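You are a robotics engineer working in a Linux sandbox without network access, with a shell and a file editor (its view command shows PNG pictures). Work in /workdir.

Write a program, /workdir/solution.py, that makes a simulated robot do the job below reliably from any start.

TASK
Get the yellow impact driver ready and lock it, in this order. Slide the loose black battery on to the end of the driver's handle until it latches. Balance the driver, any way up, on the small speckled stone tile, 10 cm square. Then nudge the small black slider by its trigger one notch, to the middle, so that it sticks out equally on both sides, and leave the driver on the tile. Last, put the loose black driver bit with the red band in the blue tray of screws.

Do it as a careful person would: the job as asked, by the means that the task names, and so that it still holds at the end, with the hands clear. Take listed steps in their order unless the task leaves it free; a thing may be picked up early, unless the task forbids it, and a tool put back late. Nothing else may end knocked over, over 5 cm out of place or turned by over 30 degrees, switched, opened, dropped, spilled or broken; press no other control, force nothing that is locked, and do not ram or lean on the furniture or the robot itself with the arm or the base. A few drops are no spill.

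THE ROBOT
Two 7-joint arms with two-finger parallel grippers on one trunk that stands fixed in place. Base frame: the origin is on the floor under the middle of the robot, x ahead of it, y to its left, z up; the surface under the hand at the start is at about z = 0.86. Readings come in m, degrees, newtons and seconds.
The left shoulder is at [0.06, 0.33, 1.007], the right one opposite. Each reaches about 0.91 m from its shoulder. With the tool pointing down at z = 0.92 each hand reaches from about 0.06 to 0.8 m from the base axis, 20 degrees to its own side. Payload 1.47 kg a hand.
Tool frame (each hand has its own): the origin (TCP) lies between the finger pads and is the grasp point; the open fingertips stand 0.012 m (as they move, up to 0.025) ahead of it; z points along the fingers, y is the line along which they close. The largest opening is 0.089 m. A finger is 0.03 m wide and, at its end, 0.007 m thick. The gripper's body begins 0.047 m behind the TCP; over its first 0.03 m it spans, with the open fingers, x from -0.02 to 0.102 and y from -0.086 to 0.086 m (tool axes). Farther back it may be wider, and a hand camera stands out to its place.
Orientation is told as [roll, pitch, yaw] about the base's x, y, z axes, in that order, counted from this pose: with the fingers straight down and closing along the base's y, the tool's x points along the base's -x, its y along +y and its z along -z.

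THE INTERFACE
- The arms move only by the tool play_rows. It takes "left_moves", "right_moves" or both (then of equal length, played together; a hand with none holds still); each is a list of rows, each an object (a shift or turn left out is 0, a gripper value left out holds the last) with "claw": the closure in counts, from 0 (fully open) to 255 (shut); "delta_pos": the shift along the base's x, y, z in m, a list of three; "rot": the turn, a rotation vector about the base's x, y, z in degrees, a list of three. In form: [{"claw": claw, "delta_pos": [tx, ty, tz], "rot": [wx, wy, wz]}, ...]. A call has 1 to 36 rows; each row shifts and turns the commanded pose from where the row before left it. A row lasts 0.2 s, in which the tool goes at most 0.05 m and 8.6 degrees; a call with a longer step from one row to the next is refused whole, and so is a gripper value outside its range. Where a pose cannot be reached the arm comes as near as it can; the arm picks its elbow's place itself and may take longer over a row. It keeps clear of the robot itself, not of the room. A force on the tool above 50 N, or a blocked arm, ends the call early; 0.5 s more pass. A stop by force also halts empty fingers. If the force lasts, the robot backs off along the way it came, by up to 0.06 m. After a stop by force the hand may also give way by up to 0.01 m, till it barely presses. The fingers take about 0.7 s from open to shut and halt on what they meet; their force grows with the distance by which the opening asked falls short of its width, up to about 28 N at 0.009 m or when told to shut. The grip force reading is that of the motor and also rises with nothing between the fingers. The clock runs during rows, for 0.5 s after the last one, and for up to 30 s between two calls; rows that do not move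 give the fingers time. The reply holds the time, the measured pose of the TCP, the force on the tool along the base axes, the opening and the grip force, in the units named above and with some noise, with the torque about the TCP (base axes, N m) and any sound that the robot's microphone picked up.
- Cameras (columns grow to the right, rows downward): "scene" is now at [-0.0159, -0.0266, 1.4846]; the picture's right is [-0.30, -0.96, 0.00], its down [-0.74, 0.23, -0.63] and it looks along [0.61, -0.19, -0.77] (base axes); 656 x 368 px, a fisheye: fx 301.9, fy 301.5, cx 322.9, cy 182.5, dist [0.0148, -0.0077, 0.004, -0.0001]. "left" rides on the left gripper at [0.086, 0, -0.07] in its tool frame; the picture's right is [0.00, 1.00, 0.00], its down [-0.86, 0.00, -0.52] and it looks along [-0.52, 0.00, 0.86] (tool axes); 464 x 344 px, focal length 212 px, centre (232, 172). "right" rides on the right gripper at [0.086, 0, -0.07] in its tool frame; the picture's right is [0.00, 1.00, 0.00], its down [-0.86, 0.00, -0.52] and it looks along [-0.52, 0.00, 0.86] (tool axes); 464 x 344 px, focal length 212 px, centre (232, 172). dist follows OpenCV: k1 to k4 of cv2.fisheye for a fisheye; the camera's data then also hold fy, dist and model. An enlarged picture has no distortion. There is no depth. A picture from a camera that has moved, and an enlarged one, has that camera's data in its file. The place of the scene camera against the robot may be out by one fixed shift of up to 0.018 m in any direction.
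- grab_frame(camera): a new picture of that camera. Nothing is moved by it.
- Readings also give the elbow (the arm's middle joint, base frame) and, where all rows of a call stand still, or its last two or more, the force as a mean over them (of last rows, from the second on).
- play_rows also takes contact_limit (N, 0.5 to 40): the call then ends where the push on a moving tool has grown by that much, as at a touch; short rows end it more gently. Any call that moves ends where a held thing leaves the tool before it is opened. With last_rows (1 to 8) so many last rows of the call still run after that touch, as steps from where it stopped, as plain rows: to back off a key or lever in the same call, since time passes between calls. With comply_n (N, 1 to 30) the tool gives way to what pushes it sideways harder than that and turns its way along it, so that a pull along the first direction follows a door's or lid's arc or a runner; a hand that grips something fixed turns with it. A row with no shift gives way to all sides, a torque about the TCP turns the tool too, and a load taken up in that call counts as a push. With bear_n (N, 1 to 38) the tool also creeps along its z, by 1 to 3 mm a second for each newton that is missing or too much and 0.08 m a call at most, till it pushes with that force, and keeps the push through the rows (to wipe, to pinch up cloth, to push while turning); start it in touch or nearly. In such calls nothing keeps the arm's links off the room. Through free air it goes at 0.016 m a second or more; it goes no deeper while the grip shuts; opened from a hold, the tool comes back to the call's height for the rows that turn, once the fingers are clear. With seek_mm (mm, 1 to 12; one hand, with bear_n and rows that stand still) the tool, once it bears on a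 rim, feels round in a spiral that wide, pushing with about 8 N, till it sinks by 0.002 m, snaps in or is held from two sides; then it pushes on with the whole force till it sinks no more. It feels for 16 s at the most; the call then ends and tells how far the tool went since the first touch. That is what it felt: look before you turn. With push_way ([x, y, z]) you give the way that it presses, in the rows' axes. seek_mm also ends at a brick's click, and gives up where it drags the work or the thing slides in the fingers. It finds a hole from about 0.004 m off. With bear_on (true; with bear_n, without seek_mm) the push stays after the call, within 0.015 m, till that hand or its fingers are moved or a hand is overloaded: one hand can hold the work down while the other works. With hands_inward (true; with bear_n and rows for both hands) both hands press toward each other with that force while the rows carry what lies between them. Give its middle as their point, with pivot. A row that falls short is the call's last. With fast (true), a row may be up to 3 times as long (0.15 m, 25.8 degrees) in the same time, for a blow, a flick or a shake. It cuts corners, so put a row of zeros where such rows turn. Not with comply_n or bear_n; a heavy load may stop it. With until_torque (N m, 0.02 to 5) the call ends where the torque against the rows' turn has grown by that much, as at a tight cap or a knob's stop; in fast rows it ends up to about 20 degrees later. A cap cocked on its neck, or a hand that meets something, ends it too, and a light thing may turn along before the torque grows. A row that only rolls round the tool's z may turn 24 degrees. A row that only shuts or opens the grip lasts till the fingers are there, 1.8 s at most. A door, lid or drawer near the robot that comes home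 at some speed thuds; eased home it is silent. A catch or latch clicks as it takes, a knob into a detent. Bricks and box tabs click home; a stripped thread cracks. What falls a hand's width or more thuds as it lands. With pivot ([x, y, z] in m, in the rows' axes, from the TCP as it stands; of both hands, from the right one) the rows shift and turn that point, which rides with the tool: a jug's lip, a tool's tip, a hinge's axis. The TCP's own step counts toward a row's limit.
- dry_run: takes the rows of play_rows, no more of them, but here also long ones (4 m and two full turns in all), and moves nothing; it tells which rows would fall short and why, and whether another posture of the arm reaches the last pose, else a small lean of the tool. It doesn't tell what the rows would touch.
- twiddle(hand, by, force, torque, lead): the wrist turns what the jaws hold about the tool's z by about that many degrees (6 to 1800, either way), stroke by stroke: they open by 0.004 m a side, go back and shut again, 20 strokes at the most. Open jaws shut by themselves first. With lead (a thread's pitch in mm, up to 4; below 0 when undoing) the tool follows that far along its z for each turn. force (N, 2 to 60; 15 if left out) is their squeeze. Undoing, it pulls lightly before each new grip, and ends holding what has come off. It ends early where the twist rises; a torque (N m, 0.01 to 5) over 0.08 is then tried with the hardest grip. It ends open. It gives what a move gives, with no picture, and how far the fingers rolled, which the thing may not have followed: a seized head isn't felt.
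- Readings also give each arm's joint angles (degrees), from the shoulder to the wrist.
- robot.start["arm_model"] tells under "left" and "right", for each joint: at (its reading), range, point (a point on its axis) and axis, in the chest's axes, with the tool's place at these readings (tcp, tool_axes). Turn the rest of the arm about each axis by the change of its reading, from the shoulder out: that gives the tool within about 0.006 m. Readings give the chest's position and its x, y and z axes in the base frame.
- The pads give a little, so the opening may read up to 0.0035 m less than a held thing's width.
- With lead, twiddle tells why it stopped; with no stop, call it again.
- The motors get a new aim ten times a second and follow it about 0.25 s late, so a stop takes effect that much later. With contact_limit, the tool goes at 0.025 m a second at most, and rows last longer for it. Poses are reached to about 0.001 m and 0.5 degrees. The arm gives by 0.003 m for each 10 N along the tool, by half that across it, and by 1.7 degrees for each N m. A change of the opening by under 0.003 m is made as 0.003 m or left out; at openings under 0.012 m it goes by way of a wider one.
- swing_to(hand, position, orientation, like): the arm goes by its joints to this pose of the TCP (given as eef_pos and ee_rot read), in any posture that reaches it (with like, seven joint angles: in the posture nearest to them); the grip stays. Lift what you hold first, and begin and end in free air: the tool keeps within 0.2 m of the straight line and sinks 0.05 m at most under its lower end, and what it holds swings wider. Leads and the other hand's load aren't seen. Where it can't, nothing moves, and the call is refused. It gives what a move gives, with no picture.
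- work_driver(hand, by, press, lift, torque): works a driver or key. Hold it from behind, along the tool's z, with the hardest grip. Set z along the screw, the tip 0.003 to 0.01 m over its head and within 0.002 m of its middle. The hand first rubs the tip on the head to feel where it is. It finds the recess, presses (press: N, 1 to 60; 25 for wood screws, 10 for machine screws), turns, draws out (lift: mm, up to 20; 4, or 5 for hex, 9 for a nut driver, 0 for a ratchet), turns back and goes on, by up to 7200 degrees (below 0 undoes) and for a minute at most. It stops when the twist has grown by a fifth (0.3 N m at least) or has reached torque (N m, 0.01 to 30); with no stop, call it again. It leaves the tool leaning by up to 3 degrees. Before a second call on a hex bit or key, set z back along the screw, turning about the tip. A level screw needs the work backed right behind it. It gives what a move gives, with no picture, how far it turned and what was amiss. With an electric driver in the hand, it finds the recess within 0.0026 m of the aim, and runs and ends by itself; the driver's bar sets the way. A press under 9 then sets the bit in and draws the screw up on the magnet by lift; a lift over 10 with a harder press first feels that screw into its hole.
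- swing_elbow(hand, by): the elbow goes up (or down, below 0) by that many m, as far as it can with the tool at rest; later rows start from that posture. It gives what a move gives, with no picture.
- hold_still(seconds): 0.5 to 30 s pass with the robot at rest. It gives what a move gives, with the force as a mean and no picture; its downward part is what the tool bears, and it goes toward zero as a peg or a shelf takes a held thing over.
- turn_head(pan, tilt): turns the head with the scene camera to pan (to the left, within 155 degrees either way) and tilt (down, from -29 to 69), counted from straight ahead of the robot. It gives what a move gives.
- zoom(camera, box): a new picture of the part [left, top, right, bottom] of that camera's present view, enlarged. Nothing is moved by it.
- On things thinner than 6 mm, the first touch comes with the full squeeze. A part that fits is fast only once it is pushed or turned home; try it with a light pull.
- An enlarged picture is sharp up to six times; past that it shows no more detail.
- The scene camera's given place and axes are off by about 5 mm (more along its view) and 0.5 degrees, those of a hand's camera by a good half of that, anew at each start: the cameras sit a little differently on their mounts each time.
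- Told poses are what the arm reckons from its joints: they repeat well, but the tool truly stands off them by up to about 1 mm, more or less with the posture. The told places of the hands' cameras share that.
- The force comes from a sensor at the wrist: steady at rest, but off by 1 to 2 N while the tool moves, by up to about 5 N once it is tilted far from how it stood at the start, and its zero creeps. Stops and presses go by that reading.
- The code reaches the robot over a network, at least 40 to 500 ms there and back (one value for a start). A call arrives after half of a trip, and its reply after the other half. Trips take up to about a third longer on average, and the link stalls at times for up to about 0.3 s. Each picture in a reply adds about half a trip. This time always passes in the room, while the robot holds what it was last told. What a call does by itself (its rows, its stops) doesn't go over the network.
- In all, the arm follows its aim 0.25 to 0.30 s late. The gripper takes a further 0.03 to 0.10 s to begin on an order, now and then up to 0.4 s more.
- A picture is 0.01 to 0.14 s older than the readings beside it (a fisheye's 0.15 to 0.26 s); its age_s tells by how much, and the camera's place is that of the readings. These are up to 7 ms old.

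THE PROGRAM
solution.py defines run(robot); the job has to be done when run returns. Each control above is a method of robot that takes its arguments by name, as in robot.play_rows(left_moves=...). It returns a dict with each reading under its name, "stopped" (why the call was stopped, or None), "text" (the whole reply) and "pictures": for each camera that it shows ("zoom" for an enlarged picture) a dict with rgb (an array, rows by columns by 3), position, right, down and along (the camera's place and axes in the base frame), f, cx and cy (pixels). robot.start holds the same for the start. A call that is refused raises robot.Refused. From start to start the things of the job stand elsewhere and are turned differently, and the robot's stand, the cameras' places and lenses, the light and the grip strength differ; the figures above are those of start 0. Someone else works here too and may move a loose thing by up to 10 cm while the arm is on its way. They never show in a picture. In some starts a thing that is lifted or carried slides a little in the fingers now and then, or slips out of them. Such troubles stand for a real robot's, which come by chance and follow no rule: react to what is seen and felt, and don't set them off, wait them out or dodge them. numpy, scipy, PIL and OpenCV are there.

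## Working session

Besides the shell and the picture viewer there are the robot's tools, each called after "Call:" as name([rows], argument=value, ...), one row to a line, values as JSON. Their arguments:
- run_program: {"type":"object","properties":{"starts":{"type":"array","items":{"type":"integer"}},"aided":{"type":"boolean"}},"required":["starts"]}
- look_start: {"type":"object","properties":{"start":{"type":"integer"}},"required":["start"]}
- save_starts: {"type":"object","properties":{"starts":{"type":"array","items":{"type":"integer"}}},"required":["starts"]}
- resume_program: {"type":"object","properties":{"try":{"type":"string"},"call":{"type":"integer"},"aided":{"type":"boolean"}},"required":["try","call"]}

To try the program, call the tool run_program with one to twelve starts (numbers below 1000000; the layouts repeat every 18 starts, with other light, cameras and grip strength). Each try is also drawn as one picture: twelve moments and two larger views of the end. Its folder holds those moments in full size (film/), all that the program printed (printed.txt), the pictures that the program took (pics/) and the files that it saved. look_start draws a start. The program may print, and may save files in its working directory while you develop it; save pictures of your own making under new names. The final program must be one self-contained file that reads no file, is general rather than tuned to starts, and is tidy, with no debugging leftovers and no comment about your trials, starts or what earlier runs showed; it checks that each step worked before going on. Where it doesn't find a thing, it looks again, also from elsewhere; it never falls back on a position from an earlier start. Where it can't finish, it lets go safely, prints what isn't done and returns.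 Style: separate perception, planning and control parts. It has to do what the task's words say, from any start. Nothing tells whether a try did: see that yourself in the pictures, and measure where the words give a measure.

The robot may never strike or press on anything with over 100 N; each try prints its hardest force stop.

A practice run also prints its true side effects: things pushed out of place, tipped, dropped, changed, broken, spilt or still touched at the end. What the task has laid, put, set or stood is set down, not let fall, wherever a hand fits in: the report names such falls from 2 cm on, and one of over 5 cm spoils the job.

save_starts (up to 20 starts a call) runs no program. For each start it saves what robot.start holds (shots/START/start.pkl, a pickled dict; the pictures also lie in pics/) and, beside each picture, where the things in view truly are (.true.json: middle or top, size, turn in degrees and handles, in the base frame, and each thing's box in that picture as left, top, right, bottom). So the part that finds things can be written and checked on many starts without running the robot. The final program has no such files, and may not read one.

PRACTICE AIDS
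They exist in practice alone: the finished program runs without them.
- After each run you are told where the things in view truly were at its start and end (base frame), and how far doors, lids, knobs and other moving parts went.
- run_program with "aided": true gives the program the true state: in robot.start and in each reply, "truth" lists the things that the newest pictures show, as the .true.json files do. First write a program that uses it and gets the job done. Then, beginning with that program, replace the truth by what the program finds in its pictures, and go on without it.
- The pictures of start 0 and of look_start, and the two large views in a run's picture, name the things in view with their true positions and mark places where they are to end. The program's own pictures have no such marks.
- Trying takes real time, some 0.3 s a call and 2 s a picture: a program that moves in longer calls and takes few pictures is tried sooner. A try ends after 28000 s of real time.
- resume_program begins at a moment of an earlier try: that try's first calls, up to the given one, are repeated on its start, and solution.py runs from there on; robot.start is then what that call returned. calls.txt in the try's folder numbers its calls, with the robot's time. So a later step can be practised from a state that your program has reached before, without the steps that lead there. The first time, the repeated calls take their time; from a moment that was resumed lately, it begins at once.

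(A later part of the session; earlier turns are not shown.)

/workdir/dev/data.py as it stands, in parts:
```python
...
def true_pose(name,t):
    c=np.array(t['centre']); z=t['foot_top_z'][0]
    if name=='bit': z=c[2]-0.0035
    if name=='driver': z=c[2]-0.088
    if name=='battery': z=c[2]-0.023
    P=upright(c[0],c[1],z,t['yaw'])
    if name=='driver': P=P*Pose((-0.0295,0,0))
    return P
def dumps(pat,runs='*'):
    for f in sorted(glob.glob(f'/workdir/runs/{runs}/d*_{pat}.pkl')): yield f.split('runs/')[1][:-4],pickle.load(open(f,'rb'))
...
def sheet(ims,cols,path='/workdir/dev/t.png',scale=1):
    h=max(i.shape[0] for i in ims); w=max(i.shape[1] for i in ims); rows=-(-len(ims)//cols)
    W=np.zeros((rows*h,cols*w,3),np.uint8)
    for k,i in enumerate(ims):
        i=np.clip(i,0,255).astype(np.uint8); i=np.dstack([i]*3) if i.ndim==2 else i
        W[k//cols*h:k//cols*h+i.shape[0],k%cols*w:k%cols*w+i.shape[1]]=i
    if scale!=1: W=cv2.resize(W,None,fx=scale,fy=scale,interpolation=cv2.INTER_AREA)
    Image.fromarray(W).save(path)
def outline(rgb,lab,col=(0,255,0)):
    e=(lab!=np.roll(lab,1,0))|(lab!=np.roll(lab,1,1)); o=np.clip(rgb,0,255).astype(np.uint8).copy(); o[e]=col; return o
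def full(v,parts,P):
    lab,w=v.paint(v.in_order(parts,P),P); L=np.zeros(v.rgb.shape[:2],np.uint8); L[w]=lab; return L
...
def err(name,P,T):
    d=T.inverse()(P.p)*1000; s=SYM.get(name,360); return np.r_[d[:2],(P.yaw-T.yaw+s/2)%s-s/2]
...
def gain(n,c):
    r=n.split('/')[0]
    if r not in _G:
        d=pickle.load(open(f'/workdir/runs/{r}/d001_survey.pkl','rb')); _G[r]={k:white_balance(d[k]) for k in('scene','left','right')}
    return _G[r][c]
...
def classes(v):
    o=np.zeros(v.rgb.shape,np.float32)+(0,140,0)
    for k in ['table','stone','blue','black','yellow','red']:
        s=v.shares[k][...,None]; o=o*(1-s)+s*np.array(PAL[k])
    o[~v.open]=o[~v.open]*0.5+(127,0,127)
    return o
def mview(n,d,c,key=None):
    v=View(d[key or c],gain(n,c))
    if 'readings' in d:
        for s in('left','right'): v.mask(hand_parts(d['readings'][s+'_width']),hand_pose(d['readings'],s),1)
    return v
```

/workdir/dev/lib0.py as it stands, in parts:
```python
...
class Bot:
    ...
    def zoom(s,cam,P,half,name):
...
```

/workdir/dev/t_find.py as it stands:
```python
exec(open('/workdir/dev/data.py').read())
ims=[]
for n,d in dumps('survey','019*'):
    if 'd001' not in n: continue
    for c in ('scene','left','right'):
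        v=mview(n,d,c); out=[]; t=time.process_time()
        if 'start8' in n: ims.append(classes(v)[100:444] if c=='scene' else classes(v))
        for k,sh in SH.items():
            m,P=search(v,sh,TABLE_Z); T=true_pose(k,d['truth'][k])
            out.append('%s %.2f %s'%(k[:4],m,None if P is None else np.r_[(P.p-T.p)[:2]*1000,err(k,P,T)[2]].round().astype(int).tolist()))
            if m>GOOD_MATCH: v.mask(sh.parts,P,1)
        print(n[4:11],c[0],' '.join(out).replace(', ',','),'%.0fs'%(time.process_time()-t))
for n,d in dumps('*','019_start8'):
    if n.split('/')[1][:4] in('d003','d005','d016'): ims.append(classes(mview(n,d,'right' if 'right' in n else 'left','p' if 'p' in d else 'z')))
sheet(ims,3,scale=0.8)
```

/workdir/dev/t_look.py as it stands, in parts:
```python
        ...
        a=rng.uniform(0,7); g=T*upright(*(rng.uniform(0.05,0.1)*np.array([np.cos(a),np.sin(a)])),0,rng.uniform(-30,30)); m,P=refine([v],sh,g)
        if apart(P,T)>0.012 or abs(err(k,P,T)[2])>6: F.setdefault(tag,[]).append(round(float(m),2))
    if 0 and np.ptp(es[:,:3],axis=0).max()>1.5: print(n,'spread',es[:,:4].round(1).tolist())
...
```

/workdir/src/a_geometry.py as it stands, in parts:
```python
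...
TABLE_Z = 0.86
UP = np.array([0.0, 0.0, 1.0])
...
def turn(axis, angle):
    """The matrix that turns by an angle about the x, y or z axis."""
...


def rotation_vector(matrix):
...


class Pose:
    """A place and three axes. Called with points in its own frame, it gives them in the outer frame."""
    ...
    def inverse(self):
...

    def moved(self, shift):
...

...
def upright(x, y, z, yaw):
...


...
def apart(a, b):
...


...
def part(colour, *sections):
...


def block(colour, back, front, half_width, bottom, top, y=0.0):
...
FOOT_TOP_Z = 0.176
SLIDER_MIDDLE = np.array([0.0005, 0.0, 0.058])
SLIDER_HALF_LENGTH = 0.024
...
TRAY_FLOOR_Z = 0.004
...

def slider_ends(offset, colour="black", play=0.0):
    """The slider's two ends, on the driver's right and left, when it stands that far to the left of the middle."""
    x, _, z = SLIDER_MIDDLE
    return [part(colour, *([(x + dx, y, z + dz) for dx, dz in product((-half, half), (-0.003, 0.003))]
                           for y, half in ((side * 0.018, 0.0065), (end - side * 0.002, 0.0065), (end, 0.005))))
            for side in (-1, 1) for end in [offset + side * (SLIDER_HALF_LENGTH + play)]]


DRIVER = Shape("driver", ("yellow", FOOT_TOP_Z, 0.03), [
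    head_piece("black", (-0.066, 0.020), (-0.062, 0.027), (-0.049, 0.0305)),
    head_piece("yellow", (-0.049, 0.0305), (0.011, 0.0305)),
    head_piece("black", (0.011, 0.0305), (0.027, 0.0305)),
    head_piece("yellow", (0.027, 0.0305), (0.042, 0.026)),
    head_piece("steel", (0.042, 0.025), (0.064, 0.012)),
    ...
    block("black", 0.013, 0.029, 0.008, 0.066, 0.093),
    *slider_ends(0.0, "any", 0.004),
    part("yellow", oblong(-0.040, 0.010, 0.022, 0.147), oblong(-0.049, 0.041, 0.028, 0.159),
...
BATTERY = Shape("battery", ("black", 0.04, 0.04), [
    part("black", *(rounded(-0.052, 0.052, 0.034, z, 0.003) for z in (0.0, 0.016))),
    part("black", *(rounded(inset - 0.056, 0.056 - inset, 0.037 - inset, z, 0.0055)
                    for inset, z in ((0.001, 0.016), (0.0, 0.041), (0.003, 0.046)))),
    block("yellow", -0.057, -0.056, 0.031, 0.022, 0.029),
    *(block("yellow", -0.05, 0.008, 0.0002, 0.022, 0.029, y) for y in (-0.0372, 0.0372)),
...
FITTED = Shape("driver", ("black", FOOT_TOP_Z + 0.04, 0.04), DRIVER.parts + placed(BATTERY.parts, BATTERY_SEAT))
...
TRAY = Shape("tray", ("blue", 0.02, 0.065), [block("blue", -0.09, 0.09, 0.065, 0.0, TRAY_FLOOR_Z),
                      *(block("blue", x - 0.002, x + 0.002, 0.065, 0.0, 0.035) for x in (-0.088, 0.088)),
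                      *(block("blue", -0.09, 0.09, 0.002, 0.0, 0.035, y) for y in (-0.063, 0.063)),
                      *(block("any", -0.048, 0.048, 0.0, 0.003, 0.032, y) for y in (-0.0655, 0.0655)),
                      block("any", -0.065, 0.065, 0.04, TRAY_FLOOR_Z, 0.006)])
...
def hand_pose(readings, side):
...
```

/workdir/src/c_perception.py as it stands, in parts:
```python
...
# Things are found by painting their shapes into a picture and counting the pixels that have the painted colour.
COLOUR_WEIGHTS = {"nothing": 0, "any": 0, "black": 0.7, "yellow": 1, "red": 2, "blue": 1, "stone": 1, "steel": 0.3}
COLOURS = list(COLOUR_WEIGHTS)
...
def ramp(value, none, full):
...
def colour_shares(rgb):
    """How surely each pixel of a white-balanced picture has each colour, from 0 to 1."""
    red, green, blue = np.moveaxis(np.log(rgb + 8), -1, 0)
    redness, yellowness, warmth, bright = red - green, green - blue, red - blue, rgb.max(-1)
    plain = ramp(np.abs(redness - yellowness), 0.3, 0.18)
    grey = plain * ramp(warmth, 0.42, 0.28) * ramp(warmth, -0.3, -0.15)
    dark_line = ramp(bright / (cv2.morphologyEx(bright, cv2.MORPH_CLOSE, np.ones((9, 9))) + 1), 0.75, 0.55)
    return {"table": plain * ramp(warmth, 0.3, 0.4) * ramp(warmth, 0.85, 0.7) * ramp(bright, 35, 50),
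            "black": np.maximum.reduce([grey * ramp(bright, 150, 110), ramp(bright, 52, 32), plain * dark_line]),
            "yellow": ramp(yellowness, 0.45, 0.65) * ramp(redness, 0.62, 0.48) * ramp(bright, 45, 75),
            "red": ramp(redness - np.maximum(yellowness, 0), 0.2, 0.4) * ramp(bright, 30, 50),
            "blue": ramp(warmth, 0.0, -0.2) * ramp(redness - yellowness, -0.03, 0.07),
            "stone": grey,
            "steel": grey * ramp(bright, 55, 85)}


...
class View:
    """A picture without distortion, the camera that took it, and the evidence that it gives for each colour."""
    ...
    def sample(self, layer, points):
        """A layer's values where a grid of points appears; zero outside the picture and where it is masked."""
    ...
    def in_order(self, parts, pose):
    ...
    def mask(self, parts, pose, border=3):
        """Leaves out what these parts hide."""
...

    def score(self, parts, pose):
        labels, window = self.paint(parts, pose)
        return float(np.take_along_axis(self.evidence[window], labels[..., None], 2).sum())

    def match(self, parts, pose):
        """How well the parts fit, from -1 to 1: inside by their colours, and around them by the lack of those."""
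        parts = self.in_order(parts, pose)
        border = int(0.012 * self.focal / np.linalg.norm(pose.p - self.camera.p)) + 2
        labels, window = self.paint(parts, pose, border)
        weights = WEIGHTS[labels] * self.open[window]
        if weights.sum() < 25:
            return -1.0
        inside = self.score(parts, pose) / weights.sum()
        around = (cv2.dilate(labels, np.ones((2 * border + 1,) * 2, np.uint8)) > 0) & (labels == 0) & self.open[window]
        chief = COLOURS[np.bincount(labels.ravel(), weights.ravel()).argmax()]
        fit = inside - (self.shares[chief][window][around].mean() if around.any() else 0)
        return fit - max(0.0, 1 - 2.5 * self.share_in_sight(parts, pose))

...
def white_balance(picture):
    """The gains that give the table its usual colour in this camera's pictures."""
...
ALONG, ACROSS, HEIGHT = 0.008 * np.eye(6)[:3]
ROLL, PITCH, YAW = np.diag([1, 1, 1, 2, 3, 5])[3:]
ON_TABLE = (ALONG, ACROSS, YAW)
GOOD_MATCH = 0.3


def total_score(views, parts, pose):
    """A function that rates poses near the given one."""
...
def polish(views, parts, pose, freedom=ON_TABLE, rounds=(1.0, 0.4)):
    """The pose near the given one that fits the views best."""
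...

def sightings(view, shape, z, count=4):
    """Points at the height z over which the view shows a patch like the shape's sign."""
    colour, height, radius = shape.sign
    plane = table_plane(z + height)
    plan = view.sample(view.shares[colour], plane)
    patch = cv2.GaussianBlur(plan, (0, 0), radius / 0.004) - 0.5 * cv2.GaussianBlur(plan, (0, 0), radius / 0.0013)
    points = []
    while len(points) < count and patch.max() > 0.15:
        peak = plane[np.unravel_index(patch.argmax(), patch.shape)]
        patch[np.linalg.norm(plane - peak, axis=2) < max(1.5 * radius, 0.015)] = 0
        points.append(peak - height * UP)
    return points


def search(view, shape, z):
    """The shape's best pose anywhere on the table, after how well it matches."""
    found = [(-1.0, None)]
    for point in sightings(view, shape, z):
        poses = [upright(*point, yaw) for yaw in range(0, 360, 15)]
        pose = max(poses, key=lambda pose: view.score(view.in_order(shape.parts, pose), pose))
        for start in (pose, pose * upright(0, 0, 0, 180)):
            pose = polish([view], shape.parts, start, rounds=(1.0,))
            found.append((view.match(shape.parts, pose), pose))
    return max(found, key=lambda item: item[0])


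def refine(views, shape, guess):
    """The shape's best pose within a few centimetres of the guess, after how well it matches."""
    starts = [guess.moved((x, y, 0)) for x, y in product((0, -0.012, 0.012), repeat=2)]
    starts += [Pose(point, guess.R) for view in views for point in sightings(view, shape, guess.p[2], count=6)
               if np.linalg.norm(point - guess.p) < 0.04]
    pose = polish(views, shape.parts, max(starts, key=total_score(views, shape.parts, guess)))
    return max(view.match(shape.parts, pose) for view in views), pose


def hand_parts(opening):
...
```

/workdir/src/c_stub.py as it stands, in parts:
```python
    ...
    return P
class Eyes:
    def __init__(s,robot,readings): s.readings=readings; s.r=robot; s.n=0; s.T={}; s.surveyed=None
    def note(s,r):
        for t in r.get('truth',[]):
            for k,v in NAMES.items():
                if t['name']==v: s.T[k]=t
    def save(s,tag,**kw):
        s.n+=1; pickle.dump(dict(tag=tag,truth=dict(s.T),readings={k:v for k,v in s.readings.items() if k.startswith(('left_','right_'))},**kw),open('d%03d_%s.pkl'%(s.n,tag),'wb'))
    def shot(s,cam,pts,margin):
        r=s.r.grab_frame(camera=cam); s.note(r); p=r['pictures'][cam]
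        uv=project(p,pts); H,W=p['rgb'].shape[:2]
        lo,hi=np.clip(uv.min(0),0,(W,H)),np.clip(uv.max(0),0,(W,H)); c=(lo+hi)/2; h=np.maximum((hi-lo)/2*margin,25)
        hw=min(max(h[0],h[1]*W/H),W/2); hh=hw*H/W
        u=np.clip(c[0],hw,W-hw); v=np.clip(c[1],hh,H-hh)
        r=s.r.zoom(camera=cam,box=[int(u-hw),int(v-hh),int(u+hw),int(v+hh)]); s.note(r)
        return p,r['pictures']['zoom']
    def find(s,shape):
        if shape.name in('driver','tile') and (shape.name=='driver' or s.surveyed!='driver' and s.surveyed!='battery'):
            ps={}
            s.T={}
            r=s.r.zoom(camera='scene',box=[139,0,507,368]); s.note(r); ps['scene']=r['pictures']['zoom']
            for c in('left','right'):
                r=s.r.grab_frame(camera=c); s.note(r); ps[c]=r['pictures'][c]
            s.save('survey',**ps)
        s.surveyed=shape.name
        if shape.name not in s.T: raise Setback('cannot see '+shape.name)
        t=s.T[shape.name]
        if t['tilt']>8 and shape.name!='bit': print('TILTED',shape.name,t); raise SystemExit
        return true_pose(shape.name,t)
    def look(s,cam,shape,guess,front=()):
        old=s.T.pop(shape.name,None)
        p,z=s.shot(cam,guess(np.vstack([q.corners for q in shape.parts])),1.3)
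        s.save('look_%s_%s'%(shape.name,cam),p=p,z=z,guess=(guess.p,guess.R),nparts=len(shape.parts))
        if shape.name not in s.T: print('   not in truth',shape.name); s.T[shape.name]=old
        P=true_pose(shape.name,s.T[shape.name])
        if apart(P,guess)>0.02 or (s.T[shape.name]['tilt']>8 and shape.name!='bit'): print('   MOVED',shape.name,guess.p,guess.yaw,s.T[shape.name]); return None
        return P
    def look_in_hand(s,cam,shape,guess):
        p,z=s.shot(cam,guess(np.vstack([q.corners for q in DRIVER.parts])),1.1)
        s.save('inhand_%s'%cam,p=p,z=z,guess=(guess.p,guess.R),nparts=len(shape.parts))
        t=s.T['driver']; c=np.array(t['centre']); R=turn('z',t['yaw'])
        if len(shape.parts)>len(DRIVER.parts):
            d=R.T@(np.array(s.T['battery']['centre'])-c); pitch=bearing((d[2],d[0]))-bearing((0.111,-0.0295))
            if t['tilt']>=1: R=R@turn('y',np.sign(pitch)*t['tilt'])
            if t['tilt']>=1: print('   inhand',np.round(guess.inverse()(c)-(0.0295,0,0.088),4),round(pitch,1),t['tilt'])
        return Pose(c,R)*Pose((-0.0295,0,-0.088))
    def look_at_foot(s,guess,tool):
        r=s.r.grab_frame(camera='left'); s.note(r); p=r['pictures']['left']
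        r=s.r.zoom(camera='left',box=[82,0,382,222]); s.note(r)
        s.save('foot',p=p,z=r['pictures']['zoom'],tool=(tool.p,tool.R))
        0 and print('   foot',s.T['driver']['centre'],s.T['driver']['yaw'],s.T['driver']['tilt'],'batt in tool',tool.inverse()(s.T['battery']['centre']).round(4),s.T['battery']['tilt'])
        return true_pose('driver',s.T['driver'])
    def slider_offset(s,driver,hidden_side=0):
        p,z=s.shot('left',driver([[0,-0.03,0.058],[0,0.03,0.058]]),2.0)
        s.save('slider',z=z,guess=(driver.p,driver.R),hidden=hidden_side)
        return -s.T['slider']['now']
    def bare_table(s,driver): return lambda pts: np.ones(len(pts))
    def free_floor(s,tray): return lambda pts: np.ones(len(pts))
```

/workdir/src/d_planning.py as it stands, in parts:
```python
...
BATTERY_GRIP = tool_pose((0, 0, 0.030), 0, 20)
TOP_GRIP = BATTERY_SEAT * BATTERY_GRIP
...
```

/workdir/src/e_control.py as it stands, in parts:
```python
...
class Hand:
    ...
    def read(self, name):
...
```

```bash
cd /workdir; python - <<'E'
s=open('/workdir/src/a_geometry.py').read()
s=s.replace('block("any"','block("marked"').replace('slider_ends(0.0, "any", 0.004)','slider_ends(0.0)').replace('def slider_ends(offset, colour="black", play=0.0):','def slider_ends(offset):').replace('return [part(colour, *([(x + dx','return [part("black", *([(x + dx').replace('side * (SLIDER_HALF_LENGTH + play)','side * SLIDER_HALF_LENGTH').replace('''
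                           for y, half in''','''
                            for y, half in''')
open('/workdir/src/a_geometry.py','w').write(s)
s=open('/workdir/src/c_perception.py').read()
s=s.replace('"any": 0, ','').replace('"blue": 1, ','"blue": 1, "marked": 1, ')
s=s.replace('''"blue": ramp(warmth, 0.0, -0.2) * ramp(redness - yellowness, -0.03, 0.07),''','''"blue": deep_blue,
            "marked": np.maximum(deep_blue, 0.4),''').replace('''    dark_line =''','''    deep_blue = ramp(warmth, 0.0, -0.2) * ramp(redness - yellowness, -0.03, 0.07)
    dark_line =''')
s=s.replace("        chief = COLOURS[np.bincount(labels.ravel(), weights.ravel()).argmax()]\n","").replace("self.shares[chief][window]","self.shares[shape.sign[0]][window]")
s=s.replace('''    def match(self, parts, pose):
        """How well the parts fit, from -1 to 1: inside by their colours, and around them by the lack of those."""
        parts = self.in_order(parts, pose)''','''    def match(self, shape, pose):
        """How well the shape fits, up to 1: inside by its colours, and around it by the lack of its sign's colour."""
        parts = self.in_order(shape.parts, pose)''').replace("view.match(shape.parts, pose)","view.match(shape, pose)")
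open('/workdir/src/c_perception.py','w').write(s)
s=open('/workdir/dev/t_look.py').read()
s=s.replace("append(round(float(m),2))","append((round(float(m),2),err(k,P,T).round().tolist(),round(1000*apart(P,g))))")
open('/workdir/dev/t_look.py','w').write(s)
E
python dev/t_look.py | cut -c1-200; python dev/t_find.py | sed 's/driv.*tray/tray/'
```

```text
driverrighttop 2 mean [-1.41  1.11 -0.15  0.9   0.07] sd [1.31 1.6  0.45 0.04 0.  ] max [2.7 2.7 0.6] minmatch 0.85
driverright 15 mean [ 0.67 -2.31 -1.54  0.73  0.09] sd [1.54 3.34 2.52 0.06 0.01] max [2.6 8.3 9.5] minmatch 0.62
batteryleft 14 mean [ 1.22 -0.11 -0.42  0.84  0.05] sd [2.42 0.81 0.66 0.04 0.  ] max [6.  2.  1.9] minmatch 0.75
driverleftF 7 mean [-1.01  0.39 -0.25  0.44  0.1 ] sd [2.15 0.86 0.47 0.09 0.01] max [3.8 1.5 1.1] minmatch 0.36
bitleft 5 mean [-0.09  0.46  0.25  0.77  0.02] sd [0.77 0.21 0.5  0.06 0.  ] max [1.4 0.8 0.9] minmatch 0.68
tileleft 4 mean [-1.05 -0.01 -0.28  0.84  0.04] sd [0.55 2.64 0.65 0.07 0.  ] max [1.9 4.5 0.8] minmatch 0.76
bitright 4 mean [ 4.08 -1.01  0.23  0.82  0.02] sd [2.96 0.37 0.76 0.03 0.  ] max [7.6 1.6 1.3] minmatch 0.78
false driverright [(0.67, [4.0, 5.0, 10.0], 66), (0.67, [5.0, -9.0, 8.0], 65), (0.68, [5.0, 1.0, 8.0], 83), (0.71, [0.0, -8.0, -8.0], 80), (0.72, [-1.0, 1.0, -7.0], 55)]
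false batteryleft [(0.17, [-185.0, 192.0, 82.0], 201), (0.21, [1.0, 4.0, 46.0], 89), (0.23, [1.0, 0.0, 48.0], 96), (0.24, [-2.0, -3.0, 33.0], 77), (0.24, [3.0, 1.0, 51.0], 80)]
false driverleftF [(-0.75, [65.0, 22.0, -19.0], 26), (-0.69, [-327.0, 238.0, 131.0], 372), (-0.33, [-77.0, 1.0, 1.0], 25), (-0.16, [7.0, 5.0, -30.0], 71), (0.03, [3.0, 6.0, -67.0], 90)]
false bitleft [(0.29, [99.0, 110.0, -53.0], 89), (0.32, [-116.0, -126.0, 57.0], 254), (0.51, [-96.0, 23.0, 83.0], 43), (0.62, [-89.0, 21.0, 45.0], 39), (0.64, [-116.0, 23.0, 45.0], 144)]
false driverrighttop [(-0.59, [24.0, -132.0, -44.0], 52)]
false tileleft [(-1.0, [43.0, -180.0, 45.0], 215), (-1.0, [75.0, -81.0, 8.0], 81), (-0.39, [19.0, -18.0, 42.0], 68), (-0.39, [20.0, -19.0, 45.0], 56), (0.19, [20.0, 94.0, -27.0], 20)]
false bitright [(0.08, [-160.0, 68.0, 37.0], 220), (0.22, [-33.0, -78.0, 6.0], 20), (0.26, [-75.0, 107.0, 3.0], 37), (0.69, [-48.0, -39.0, 46.0], 94), (0.71, [-45.0, -38.0, 42.0], 85)]
start0/ s tray 0.59 [-18,12,0] bit 0.50 [-10,7,0] 1s
start0/ l tray 0.57 [5,2,2] bit 0.32 [-3,0,0] 1s
start0/ r tray 0.64 [7,-3,-3] bit -1.00 None 1s
start11 s tray 0.60 [-11,5,-5] bit 0.45 [-6,4,1] 1s
start11 l tray 0.66 [6,1,-1] bit 0.45 [0,0,0] 1s
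start11 r tray 0.65 [5,-2,1] bit 0.61 [-1,-3,0] 1s
start16 s tray 0.61 [-6,-10,1] bit 0.58 [-2,-10,1] 1s
start16 l tray 0.62 [8,6,0] bit 0.54 [1,6,0] 1s
start16 r tray 0.60 [-6,-3,-2] bit 0.48 [-1,3,-1] 1s
start2/ s tray 0.57 [-2,11,0] bit 0.52 [-4,3,0] 1s
start2/ l tray 0.60 [4,3,0] bit 0.37 [4,0,-1] 1s
start2/ r tray 0.79 [4,-2,1] bit -1.00 None 1s
start4/ s tray 0.64 [7,2,1] bit 0.55 [2,0,-1] 1s
start4/ l tray 0.67 [6,-2,1] bit 0.44 [0,-3,-1] 1s
start4/ r tray 0.70 [-7,4,-7] bit 0.33 [-8,6,0] 1s
start8/ s tray 0.63 [-11,8,0] bit 0.41 [-8,8,-2] 1s
start8/ l tray 0.65 [7,-2,1] bit 0.28 [0,-1,0] 1s
start8/ r tray 0.69 [1,-1,-3] bit 0.65 [-2,0,0] 1s
```

```bash
cd /workdir; python - <<'E'
s=open('/workdir/src/a_geometry.py').read()
s=s.replace(''',
                      block("marked", -0.065, 0.065, 0.04, TRAY_FLOOR_Z, 0.006)])''','])')
open('/workdir/src/a_geometry.py','w').write(s)
s=open('/workdir/src/c_perception.py').read()
s=s.replace("        fit = inside - (self.shares[shape.sign[0]][window]","        chief = COLOURS[np.bincount(labels.ravel(), weights.ravel()).argmax()]\n        fit = inside - (self.shares[chief][window]").replace("by the lack of its sign's colour","by the lack of the chief one")
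open('/workdir/src/c_perception.py','w').write(s)
E
cat > dev/t_slider.py <<'E'
exec(open('/workdir/dev/data.py').read())
BODY=[q for i,q in enumerate(DRIVER.parts)]
res=[]; ims=[]
for n,d in dumps('slider','019*'):
    v=mview(n,d,'left','z'); G=Pose(*d['guess'])*upright(0.002,-0.0015,0,1.0); h=d['hidden']; true=-d['truth']['slider']['now']
    ends=slider_ends(0); idx=[i for i,q in enumerate(DRIVER.parts) if any(q.corners.shape==e.corners.shape and np.allclose(q.corners,e.corners) for e in ends)]
    body=[q for i,q in enumerate(DRIVER.parts) if i not in idx]
    v2=mview(n,d,'left','z'); v2.mask(slider_ends(0.005)+slider_ends(-0.005),G,8)
    P=polish([v2],body,G,(0.3*ALONG,0.3*ACROSS,0.5*HEIGHT,0.4*YAW))
    offs=np.arange(-0.007,0.00701,0.0001); est=[]
    for k in (0,1):
        s=[total_score([v],body+[slider_ends(o)[k]],P)(P) for o in offs[::2]]
        est.append(offs[::2][np.argmax(np.convolve(np.pad(s,1,'edge'),[1,2,1],'valid'))])
    print(n[4:16],int(h),'true %.1f  right %.1f left %.1f'%(true*1000,(est[0]-true)*1000,(est[1]-true)*1000),(G.inverse()(P.p)*1000).round(1),'m %.2f'%v.match(DRIVER,P))
    if n.split('/')[1][:4] in('d007','d017') : ims.append(outline(v.rgb,full(v,body+slider_ends(true),P)))
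sheet(ims[:6],3)
E
python dev/t_slider.py | awk 'NR%2==1 || / 0 true/'
```

```text
start11/d010 0 true -4.0  right -0.8 left 0.8 [-0.7 -0.2  6.4] m 0.43
start11/d015 0 true -4.0  right -3.0 left 1.4 [-0.5  2.9  7. ] m 0.39
start11/d016 -1 true -4.0  right -3.0 left 1.4 [-0.5  3.1  6.8] m 0.34
start11/d018 -1 true -3.8  right -3.2 left 1.2 [-0.2  3.1  7.3] m 0.38
start11/d020 -1 true -2.2  right -4.6 left 1.0 [-0.2  3.2  7.3] m 0.38
start11/d022 -1 true -0.3  right -2.5 left 0.9 [-0.1  3.1  7.6] m 0.41
start11/d024 0 true -0.2  right -6.8 left 0.8 [-0.3  3.3  7.3] m 0.42
start2/d007_ 0 true -4.0  right -0.6 left 0.8 [-3.8  0.9  4.9] m 0.51
start2/d012_ 0 true -4.0  right -3.0 left 0.8 [-1.   2.2  6.6] m 0.05
start2/d014_ -1 true -4.0  right -3.0 left 0.8 [-0.8  2.1  6.8] m 0.03
start2/d016_ -1 true -3.0  right -4.0 left 0.8 [-0.9  2.4  6.7] m 0.05
start2/d018_ -1 true -0.8  right -6.2 left 0.6 [-0.9  2.6  6.9] m 0.04
start2/d020_ -1 true -0.5  right -1.5 left 0.7 [-1.2  2.7  6.6] m 0.06
start2/d022_ 0 true 0.2  right -0.2 left 0.6 [-1.2  2.7  6.5] m 0.08
start4/d008_ 0 true -4.0  right -0.8 left 0.6 [-0.2  1.4 10.6] m 0.52
start4/d013_ 0 true -4.0  right -3.0 left 0.8 [2.  1.2 9.6] m 0.34
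start4/d015_ -1 true -4.0  right -3.0 left 0.8 [ 2.4  1.2 10.2] m 0.32
start4/d017_ -1 true -3.1  right -3.9 left 0.7 [ 2.2  1.2 10. ] m 0.32
start4/d019_ -1 true -1.4  right -5.6 left 0.6 [2.3 1.2 9.9] m 0.35
start4/d021_ -1 true -0.1  right -6.9 left 0.7 [ 2.4  1.2 10.1] m 0.35
start4/d022_ 0 true -0.0  right -0.4 left 0.4 [ 2.4  1.2 10.4] m 0.34
start8/d007_ 0 true -4.0  right -0.4 left 1.0 [-2.7  1.4  3.8] m 0.51
start8/d012_ 0 true -4.0  right -0.8 left 1.0 [-2.4  2.7  2.1] m 0.40
start8/d013_ -1 true -4.0  right -0.4 left 0.8 [-1.3  2.7  3.9] m 0.34
start8/d015_ -1 true -4.0  right -1.0 left 1.0 [-2.6  2.8  1.5] m 0.35
start8/d017_ -1 true -2.6  right -4.4 left 0.8 [-1.3  2.6  3.9] m 0.34
start8/d019_ -1 true -0.4  right -2.8 left 0.8 [-1.1  2.7  4.1] m 0.36
start8/d021_ -1 true -0.3  right -2.7 left 0.7 [-1.7  2.9  3.1] m 0.35
start8/d023_ 0 true 0.6  right -0.4 left 0.8 [-1.1  2.8  4.3] m 0.39
```

View /workdir/dev/t.png

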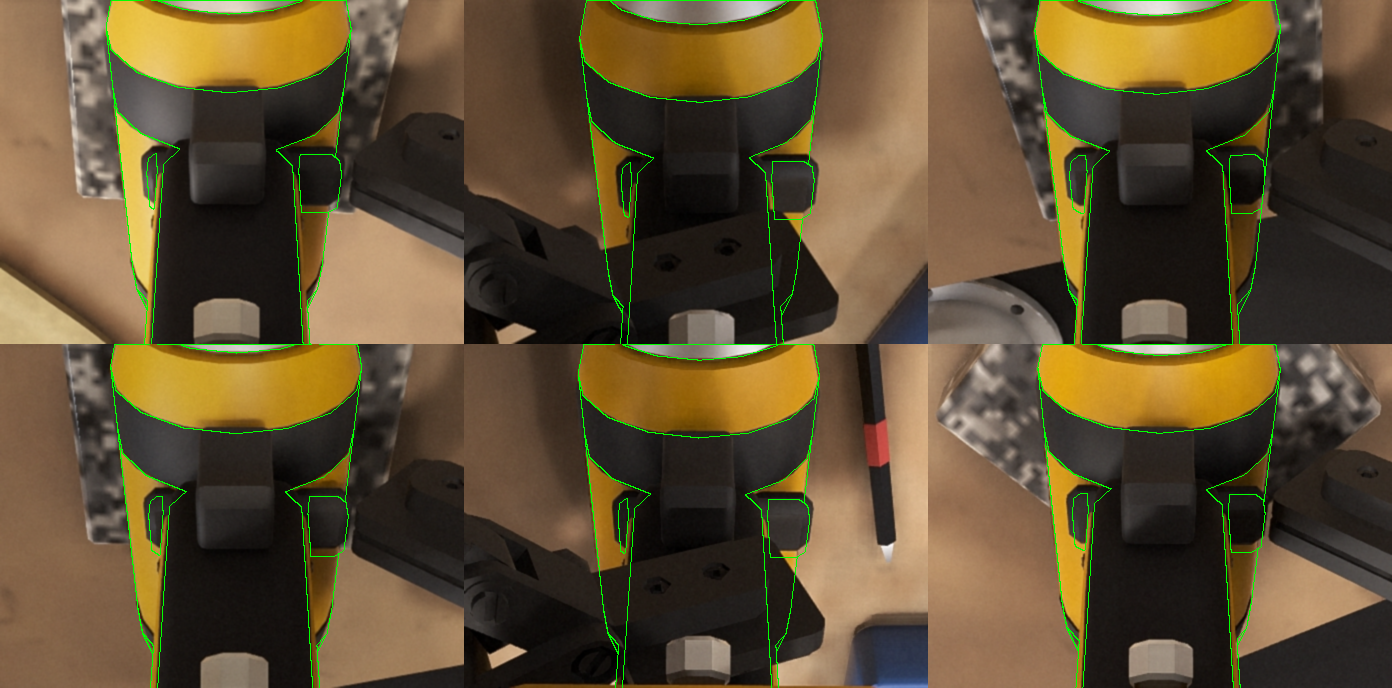

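```bash
cd /workdir; cat >> src/c_perception.py <<'E'


def slider_length(view, driver, side):
    """How far the slider's end shows from the driver's middle plane; None where no yellow shows beyond it."""
    reach = np.arange(0.0185, 0.031, 0.00005)
    points = driver([[SLIDER_MIDDLE + (x, side * y, 0.003) for y in reach] for x in (-0.001, 0.001, 0.003)])
    yellow = view.sample(view.rgb @ (0.5, 0.5, -1), points).mean(0)
    if view.sample(view.shares["yellow"], points).mean(0).max() < 0.7:
        return None
    darkest = yellow[:yellow.argmax() + 1].argmin()
    return reach[darkest + np.argmax(yellow[darkest:] > (yellow[darkest] + yellow.max()) / 2)]
E
cat > dev/t_slider.py <<'E'
exec(open('/workdir/dev/data.py').read())
rng=np.random.default_rng(1); last=None
for n,d in dumps('slider','01[89]*'):
    v=mview(n,d,'left','z'); G=Pose(*d['guess'])*upright(*rng.normal(0,0.002,2),0,rng.normal(0,0.7)); h=d['hidden']; true=-d['truth']['slider']['now']
    P=polish([v],DRIVER.parts,G,(ALONG,ACROSS,HEIGHT,YAW),rounds=(0.5,0.2))
    L=[slider_length(v,P,s) for s in(-1,1)]
    if n[:11]!=last: print('\n'+n[4:11],end=' '); last=n[:11]
    print('%s%.1f:%s|%s'%('h' if h else '',true*1000,*['-' if l is None else '%.1f'%(1000*(l-s*true)) for l,s in zip(L,(-1,1))]),end=' ')
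E
python dev/t_slider.py
```

```text
start10 -4.0:-|25.8 -4.0:-|- h-4.0:-|- h-4.0:-|- h-3.6:-|- h-2.8:-|26.4 h-1.7:-|- h-1.0:-|- h0.3:-|- 0.3:25.5|- 
start5/ -4.0:-|25.2 -4.0:-|25.6 -4.0:-|26.0 h-4.0:-|25.8 h-4.0:-|25.6 h-4.0:-|26.1 h-3.8:-|25.6 h-2.9:-|25.8 h-1.9:-|26.0 h-0.7:-|25.6 h-0.6:-|25.5 h-0.1:-|25.5 -0.1:25.6|25.5 
start11 -4.0:-|25.4 -4.0:-|25.3 h-4.0:-|25.3 h-4.0:-|25.3 h-3.8:-|25.2 h-3.3:-|25.6 h-2.2:-|25.3 h-0.9:-|25.1 h-0.3:-|25.0 h-0.2:-|24.9 -0.2:25.0|25.0 
start2/ -4.0:-|25.3 -4.0:-|25.3 h-4.0:-|25.5 h-4.0:-|25.2 h-4.0:-|25.2 h-3.0:-|25.2 h-2.3:-|25.1 h-0.8:-|25.0 h-0.6:-|25.0 h-0.5:-|24.9 h0.1:24.7|24.9 0.2:24.9|24.8 
start4/ -4.0:-|25.3 -4.0:-|25.2 h-4.0:-|25.2 h-4.0:-|25.2 h-4.0:-|25.2 h-3.1:-|25.1 h-2.1:-|25.1 h-1.4:-|25.0 h-0.7:-|24.9 h-0.1:-|24.9 -0.0:25.0|24.9 
start8/ -4.0:-|25.5 -4.0:-|25.3 h-4.0:-|25.3 h-4.0:-|25.3 h-4.0:-|25.2 h-3.6:-|25.4 h-2.6:-|25.4 h-1.5:-|25.3 h-0.4:-|25.2 h-0.3:-|25.0 h-0.3:-|25.2 h0.6:-|24.9 0.6:25.2|25.1 
```

```bash
cd /workdir; cat > dev/v1.py <<'E'
exec(open('/workdir/dev/data.py').read())
ims=[]
for n,d in dumps('slider','018*'):
    if n[4:16] in('start10/d012','start10/d020') or n[4:15]=='start5/d023':
        v=mview(n,d,'left','z'); G=Pose(*d['guess'])
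        P=polish([v],DRIVER.parts,G,(ALONG,ACROSS,HEIGHT,YAW),rounds=(0.5,0.2)); print(G.inverse()(P.p).round(4),P.yaw-G.yaw,d['truth']['driver']['tilt'])
        ims+=[outline(v.rgb,full(v,DRIVER.parts,P)),classes(v)]
sheet(ims[::2]+ims[1::2],3)
E
python dev/v1.py
```

```text
[0.0052 0.0004 0.0025] -0.17837028167964064 0
[0.0053 0.0008 0.0027] -0.14813909920431811 0
[ 0.0004 -0.0006 -0.0023] -0.2892495839823219 0
```

View /workdir/dev/t.png

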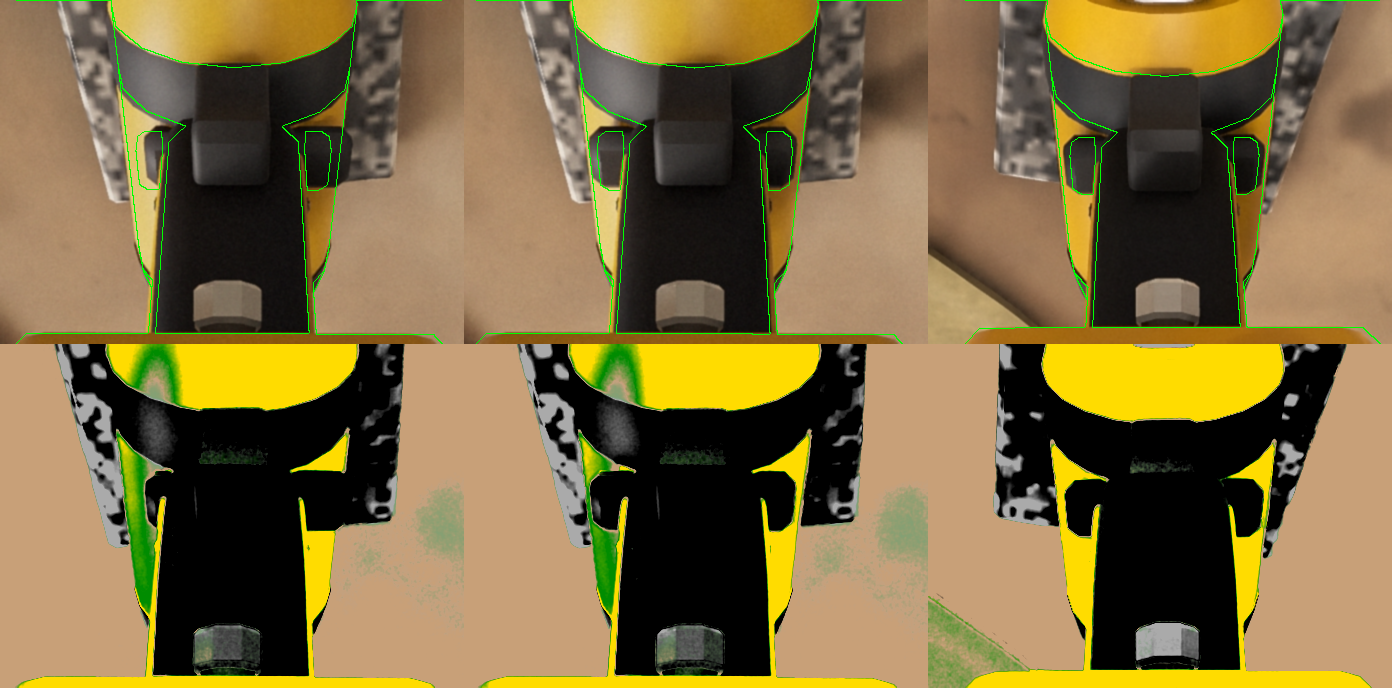

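```bash
cd /workdir; python - <<'E'
s=open('/workdir/src/c_perception.py').read()
s=s.replace('''"yellow": ramp(yellowness, 0.45, 0.65) * ramp(redness, 0.62, 0.48) * ramp(bright, 45, 75),''','''"yellow": np.maximum(ramp(yellowness, 0.45, 0.65) * ramp(redness, 0.62, 0.48) * ramp(bright, 45, 75),
                                 glared_yellow),''').replace('''    dark_line =''','''    glared_yellow = ramp(yellowness - redness, 0.1, 0.2) * ramp(yellowness, 0.25, 0.33) * ramp(bright, 185, 215)
    dark_line =''')
s=s.replace('''    if view.sample(view.shares["yellow"], points).mean(0).max() < 0.7:
        return None
    darkest = yellow[:yellow.argmax() + 1].argmin()
''','''    darkest = yellow[:yellow.argmax() + 1].argmin()
    if yellow.max() - yellow[darkest] < 30:
        return None
''').replace("def sightings(view, shape, z, count=4)","def sightings(view, shape, z, count=6)").replace(", guess.p[2], count=6)",", guess.p[2])").replace("GOOD_MATCH = 0.3\n","GOOD_MATCH, FAIR_MATCH = 0.5, 0.3\n")
s=s.replace('''    """The shape's best pose anywhere on the table, after how well it matches."""
    found = [(-1.0, None)]
    for point in sightings(view, shape, z):
        poses = [upright(*point, yaw) for yaw in range(0, 360, 15)]
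        pose = max(poses, key=lambda pose: view.score(view.in_order(shape.parts, pose), pose))
        for start in (pose, pose * upright(0, 0, 0, 180)):
            pose = polish([view], shape.parts, start, rounds=(1.0,))
            found.append((view.match(shape, pose), pose))
    return max(found, key=lambda item: item[0])
''','''    """The poses that the shape may have anywhere on the table, each after how well it matches, the best first."""
    def score(pose):
        return view.score(view.in_order(shape.parts, pose), pose)

    found = []
    for point in sightings(view, shape, z):
        rough = max((upright(*point, yaw) for yaw in range(0, 360, 15)), key=score)
        starts = [rough * upright(0, 0, 0, yaw) for yaw in (0, 90, 180, 270)]
        pose = max((polish([view], shape.parts, start, rounds=(1.0,)) for start in starts), key=score)
        found.append((view.match(shape, pose), pose))
    return sorted(found, key=lambda item: -item[0])
''').replace('def refine(views, shape, guess):','def refine(views, shape, guess, freedom=ON_TABLE):').replace("total_score(views, shape.parts, guess)))","total_score(views, shape.parts, guess)), freedom)")
s+='''

class Eyes:
    """Takes the pictures and tells where the things are."""

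    def __init__(self, robot, readings):
        self.robot, self.readings = robot, readings
        self.gains, self.overview = {}, {}
        self.mounts = {side: hand_pose(robot.start, side).inverse() * View(robot.start["pictures"][side]).camera
                       for side in ("left", "right")}
        self.slider_half = 0.0251

    def picture(self, camera, box=None):
        if box is None:
            return self.robot.grab_frame(camera=camera)["pictures"][camera]
        return self.robot.zoom(camera=camera, box=[int(edge) for edge in box])["pictures"]["zoom"]

    def view(self, camera, box=None, others=()):
        """A new view, without what the hands and the tall ones of the other things hide."""
        picture = self.picture(camera, box)
        if camera not in self.gains:
            self.gains[camera] = white_balance(picture)
        view = View(picture, self.gains[camera])
        for side in ("left", "right"):
            view.mask(hand_parts(self.readings[f"{side}_width"]), hand_pose(self.readings, side), border=1)
        for shape, pose in others:
            view.mask_tall(shape, pose)
        return view

    def box_around(self, camera, point, radius):
        """The part of a camera's picture that shows a ball about the point."""
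        lens = self.robot.start["pictures"][camera]
        place = self.overview[camera].camera if camera == "scene" else hand_pose(self.readings, camera) * self.mounts[camera]
        x, y, z = place.inverse()(point)
        off_axis = np.hypot(x, y) + 1e-9
        spread = np.arctan2(off_axis, z) if camera == "scene" else off_axis / z
        middle = (lens["cx"], lens["cy"]) + lens["f"] * spread * np.array([x, y]) / off_axis
        size = np.array(lens["rgb"].shape[1::-1])
        half = np.minimum(lens["f"] * radius / z * size / size[1], size / 2)
        middle = np.clip(middle, half, size - half)
        return np.r_[middle - half, middle + half]

    def look_around(self, pan=0):
        """Takes the views in which things are then searched for."""
        self.robot.turn_head(pan=pan, tilt=54)
        height, width = self.robot.start["pictures"]["scene"]["rgb"].shape[:2]
        square = ((width - height) / 2, 0, (width + height) / 2, height)
        self.overview = {"scene": self.view("scene", square), "left": self.view("left"), "right": self.view("right")}

    def find(self, shape, z=TABLE_Z):
        """The shape's pose, or None. A doubtful match gets a closer look; the hand cameras tell the place best."""
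        for camera, view in self.overview.items():
            for match, pose in search(view, shape, z)[:3]:
                if 0.1 < match < GOOD_MATCH:
                    closer = self.view(camera, self.box_around(camera, pose((0, 0, shape.sign[1] / 2)), 0.13))
                    match, pose = refine([closer], shape, pose)
                if match >= GOOD_MATCH:
                    match, better = refine([self.overview["left"], self.overview["right"]], shape, pose)
                    found = better if match > FAIR_MATCH and apart(better, pose) < 0.035 else pose
                    for other_camera, other in self.overview.items():
                        other.mask_tall(shape, pose if other_camera == camera else found)
                    return found
        return None

    def look(self, camera, shape, guess, others=(), freedom=ON_TABLE):
        """The shape's pose near the guess, or None."""
        match, pose = refine([self.view(camera, others=others)], shape, guess, freedom)
        return pose if match > FAIR_MATCH else None

    def look_in_hand(self, camera, shape, guess):
        """The pose of a thing that may have slid or swung between the fingers, or None."""
        view = self.view(camera)
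        pose = polish([view], shape.parts, guess, (ALONG, HEIGHT, PITCH))
        return pose if view.match(shape, pose) > 0.1 else None

    def look_at_foot(self, driver):
        """The driver's pose, or None. The battery in the left hand shows how far the camera is off to the side."""
        view = self.view("left")
        held = hand_pose(self.readings, "left") * BATTERY_GRIP.inverse()
        battery = polish([view], BATTERY.parts, held, (ALONG, ACROSS, HEIGHT), rounds=(0.5, 0.2))
        view.camera = view.camera.moved((held.p - battery.p) @ held.R[:, 1] * held.R[:, 1])
        view.mask(BATTERY.parts, battery, border=5)
        pose = polish([view], DRIVER.parts, driver, (ALONG, ACROSS, YAW, ROLL))
        return pose if view.match(DRIVER, pose) > FAIR_MATCH else None

    def slider_offset(self, driver, hidden_side=0):
        """How far the slider stands to the driver's left of the middle, or None."""
        view = self.view("left", self.box_around("left", driver(SLIDER_MIDDLE), 0.045))
        driver = polish([view], DRIVER.parts, driver, (ALONG, ACROSS, HEIGHT, YAW), rounds=(0.5, 0.2))
        lengths = {side: slider_length(view, driver, side) for side in (-1, 1) if side != hidden_side}
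        lengths = {side: length for side, length in lengths.items() if length is not None}
        if len(lengths) == 2 and abs(lengths[1] - lengths[-1]) < 0.003:
            self.slider_half = (lengths[1] + lengths[-1]) / 2
        if not lengths:
            return None
        side = min(lengths, key=lengths.get)
        return side * (lengths[side] - self.slider_half)

    def bare_table(self):
        """A test for points on the table: whether nothing lies there."""
        view = self.overview["right"]
        bare = cv2.erode(cv2.medianBlur(view.shares["table"], 3), np.ones((7, 7))) > 0.15
        return lambda points: view.sample(bare, points[None] + 0.01 * UP)[0]

    def free_floor(self, tray):
        """A test for points on the tray's floor: whether no screw lies there."""
        view = self.overview["scene"]
        seen = refine([view], TRAY, tray)[1] * tray.inverse()
        return lambda points: view.sample(view.shares["blue"], seen(points)[None])[0]


'''
s=s.replace('''    def score(self, parts, pose):''','''    def mask_tall(self, shape, pose):
        if shape.name in ("driver", "battery"):
            self.mask(shape.parts, pose, border=1)

    def score(self, parts, pose):''')
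open('/workdir/src/c_perception.py','w').write(s)
s=open('/workdir/src/a_geometry.py').read()
s=s.replace("SLIDER_MIDDLE = np.array([0.0005, 0.0, 0.058])","SLIDER_MIDDLE = np.array([0.001, 0.0, 0.058])")
open('/workdir/src/a_geometry.py','w').write(s)
E
python dev/t_slider.py; cat > dev/t_eyes.py <<'E'
exec(open('/workdir/dev/data.py').read())
np.set_printoptions(suppress=True,linewidth=200)
class R: pass
def eyes(n,d):
    e=Eyes.__new__(Eyes); e.readings=d['readings']; e.gains={c:gain(n,c) for c in('scene','left','right')}; e.picture=lambda c,box=None:d['p']; return e
rng=np.random.default_rng(0)
for n,d in dumps('foot','019*'):
    T=true_pose('driver',d['truth']['driver']); o=[]
    for i in range(2):
        P=eyes(n,d).look_at_foot(T*upright(*rng.normal(0,0.004,2),0,rng.normal(0,3)))
        if P is None: o.append(None); continue
        c=np.array(d['truth']['driver']['centre']); o.append(np.r_[T.R.T@(P((0.0295,0,0.088))-c)*1000,rotation_vector(T.R.T@P.R)].round(1))
    print(n[4:17],'tilt',d['truth']['driver']['tilt'],*o)
for n,d in dumps('inhand_left','019*'):
    T=true_pose('driver',d['truth']['driver']); G=hand_pose(d['readings'],'left')*TOP_GRIP.inverse(); e=eyes(n,d)
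    P=e.look_in_hand('left',FITTED,G*Pose((0.004,0,-0.004),turn('y',-2)))
    print(n[4:17],'tilt',d['truth']['driver']['tilt'],None if P is None else (np.r_[T.inverse()(P.p)*1000,rotation_vector(T.R.T@P.R)].round(1),round(e.view('left').match(FITTED,P),2)))
E
python dev/t_eyes.py
```

```text
start10 -4.0:25.4|26.3 -4.0:-|25.8 h-4.0:-|25.8 h-4.0:-|25.7 h-3.6:-|25.7 h-2.8:-|25.6 h-1.7:-|25.7 h-1.0:-|25.4 h0.3:25.5|25.3 0.3:25.5|25.3 
start5/ -4.0:24.7|25.1 -4.0:-|26.1 -4.0:-|25.8 h-4.0:-|25.8 h-4.0:-|25.9 h-4.0:-|26.2 h-3.8:-|25.6 h-2.9:-|25.9 h-1.9:-|25.9 h-0.7:-|25.6 h-0.6:-|25.3 h-0.1:25.8|25.5 -0.1:25.5|25.8 
start11 -4.0:24.7|25.2 -4.0:-|25.3 h-4.0:-|25.2 h-4.0:-|25.3 h-3.8:-|25.2 h-3.3:-|25.2 h-2.2:-|25.2 h-0.9:-|25.0 h-0.3:24.8|24.9 h-0.2:24.8|24.9 -0.2:24.9|24.9 
start2/ -4.0:24.7|25.2 -4.0:-|25.3 h-4.0:-|25.4 h-4.0:-|25.3 h-4.0:-|25.2 h-3.0:-|25.1 h-2.3:-|25.0 h-0.8:-|25.0 h-0.6:-|25.0 h-0.5:-|24.9 h0.1:24.6|24.9 0.2:25.0|24.9 
start4/ -4.0:24.7|25.2 -4.0:-|25.1 h-4.0:-|25.2 h-4.0:-|25.2 h-4.0:-|25.2 h-3.1:-|25.1 h-2.1:-|25.1 h-1.4:-|25.0 h-0.7:-|24.9 h-0.1:-|24.9 -0.0:24.9|24.8 
start8/ -4.0:24.9|25.4 -4.0:25.1|25.3 h-4.0:24.9|25.4 h-4.0:24.7|25.3 h-4.0:24.5|25.2 h-3.6:-|25.3 h-2.6:-|25.4 h-1.5:-|25.2 h-0.4:-|25.3 h-0.3:-|25.0 h-0.3:-|25.2 h0.6:-|24.9 0.6:25.1|25.2 start0/d006_f tilt 0 [ 2.1  1.   0.  -0.2 -0.  -0.7] [ 2.   1.  -0.  -0.3 -0.   0.5]
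start11/d009_ tilt 0 [-0.7  0.2 -0.  -1.1  0.   1.4] [-0.9 -0.5 -0.  -1.4 -0.   2.2]
start16/d006_ tilt 0 [ 1.8 -2.  -0.1 -2.2  0.1 -0.5] [ 1.7 -1.1 -0.  -1.5  0.   0.3]
start16/d007_ tilt 5 [ 3.6 -4.9 -0.   0.6 -0.   0. ] [ 3.7 -5.7 -0.   0.1  0.   0.1]
start16/d008_ tilt 4 [ 2.9 -4.2  0.   0.2 -0.   0.2] [ 2.8 -4.9 -0.  -0.3 -0.   1.2]
start16/d009_ tilt 4 [ 3.1 -5.1 -0.  -0.2  0.   1. ] [ 3.1 -3.5 -0.   0.9  0.   0.5]
start16/d010_ tilt 3 [ 2.9 -4.3  0.  -0.3 -0.   0.7] [ 2.7 -1.7 -0.1  1.6  0.1  0.5]
start2/d006_f tilt 0 [-3.3  0.5 -0.   0.4  0.   0.5] [-3.8  0.6 -0.   0.5  0.   1.6]
start4/d006_f tilt 0 [-1.8  0.4 -0.   0.5  0.   0.4] [-1.6 -1.5 -0.  -1.  -0.   0.4]
start4/d007_f tilt 0 [-0.9 -0.6 -0.  -0.5 -0.   0.4] [-0.9 -1.2 -0.  -0.9  0.   0.5]
start8/d006_f tilt 0 [-2.5  1.6 -0.   0.   0.  -0.2] [-2.5  1.2 -0.  -0.3  0.  -0.3]
start11/d011_ tilt 0 (array([-0.4, -0.4,  1.5, -0. ,  0.3,  0.1]), np.float32(0.73))
start11/d013_ tilt 0 (array([-2. ,  1.3,  2.3,  0.1,  0.7, -0.2]), np.float32(0.49))
start2/d008_i tilt 0 (array([-4. , -2.8,  0.6, -0.5,  0.2, -0. ]), np.float32(0.73))
start2/d010_i tilt 0 (array([-3.2, -0.2,  0.3, -0.3,  0.4, -0.1]), np.float32(0.4))
start4/d009_i tilt 0 (array([-0.8, -0.7,  6. , -0.3,  0.6,  0.1]), np.float32(0.71))
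start4/d011_i tilt 0 (array([ 3.5, -1.2,  7. ,  0. ,  0. , -0.1]), np.float32(0.5))
start8/d008_i tilt 0 (array([-3.9, -1.2, -1.6, -0.4,  0.1, -0.1]), np.float32(0.74))
start8/d010_i tilt 1 (array([-1.4, -1.3,  2.3, -0.4,  0.8, -0.2]), np.float32(0.49))
```

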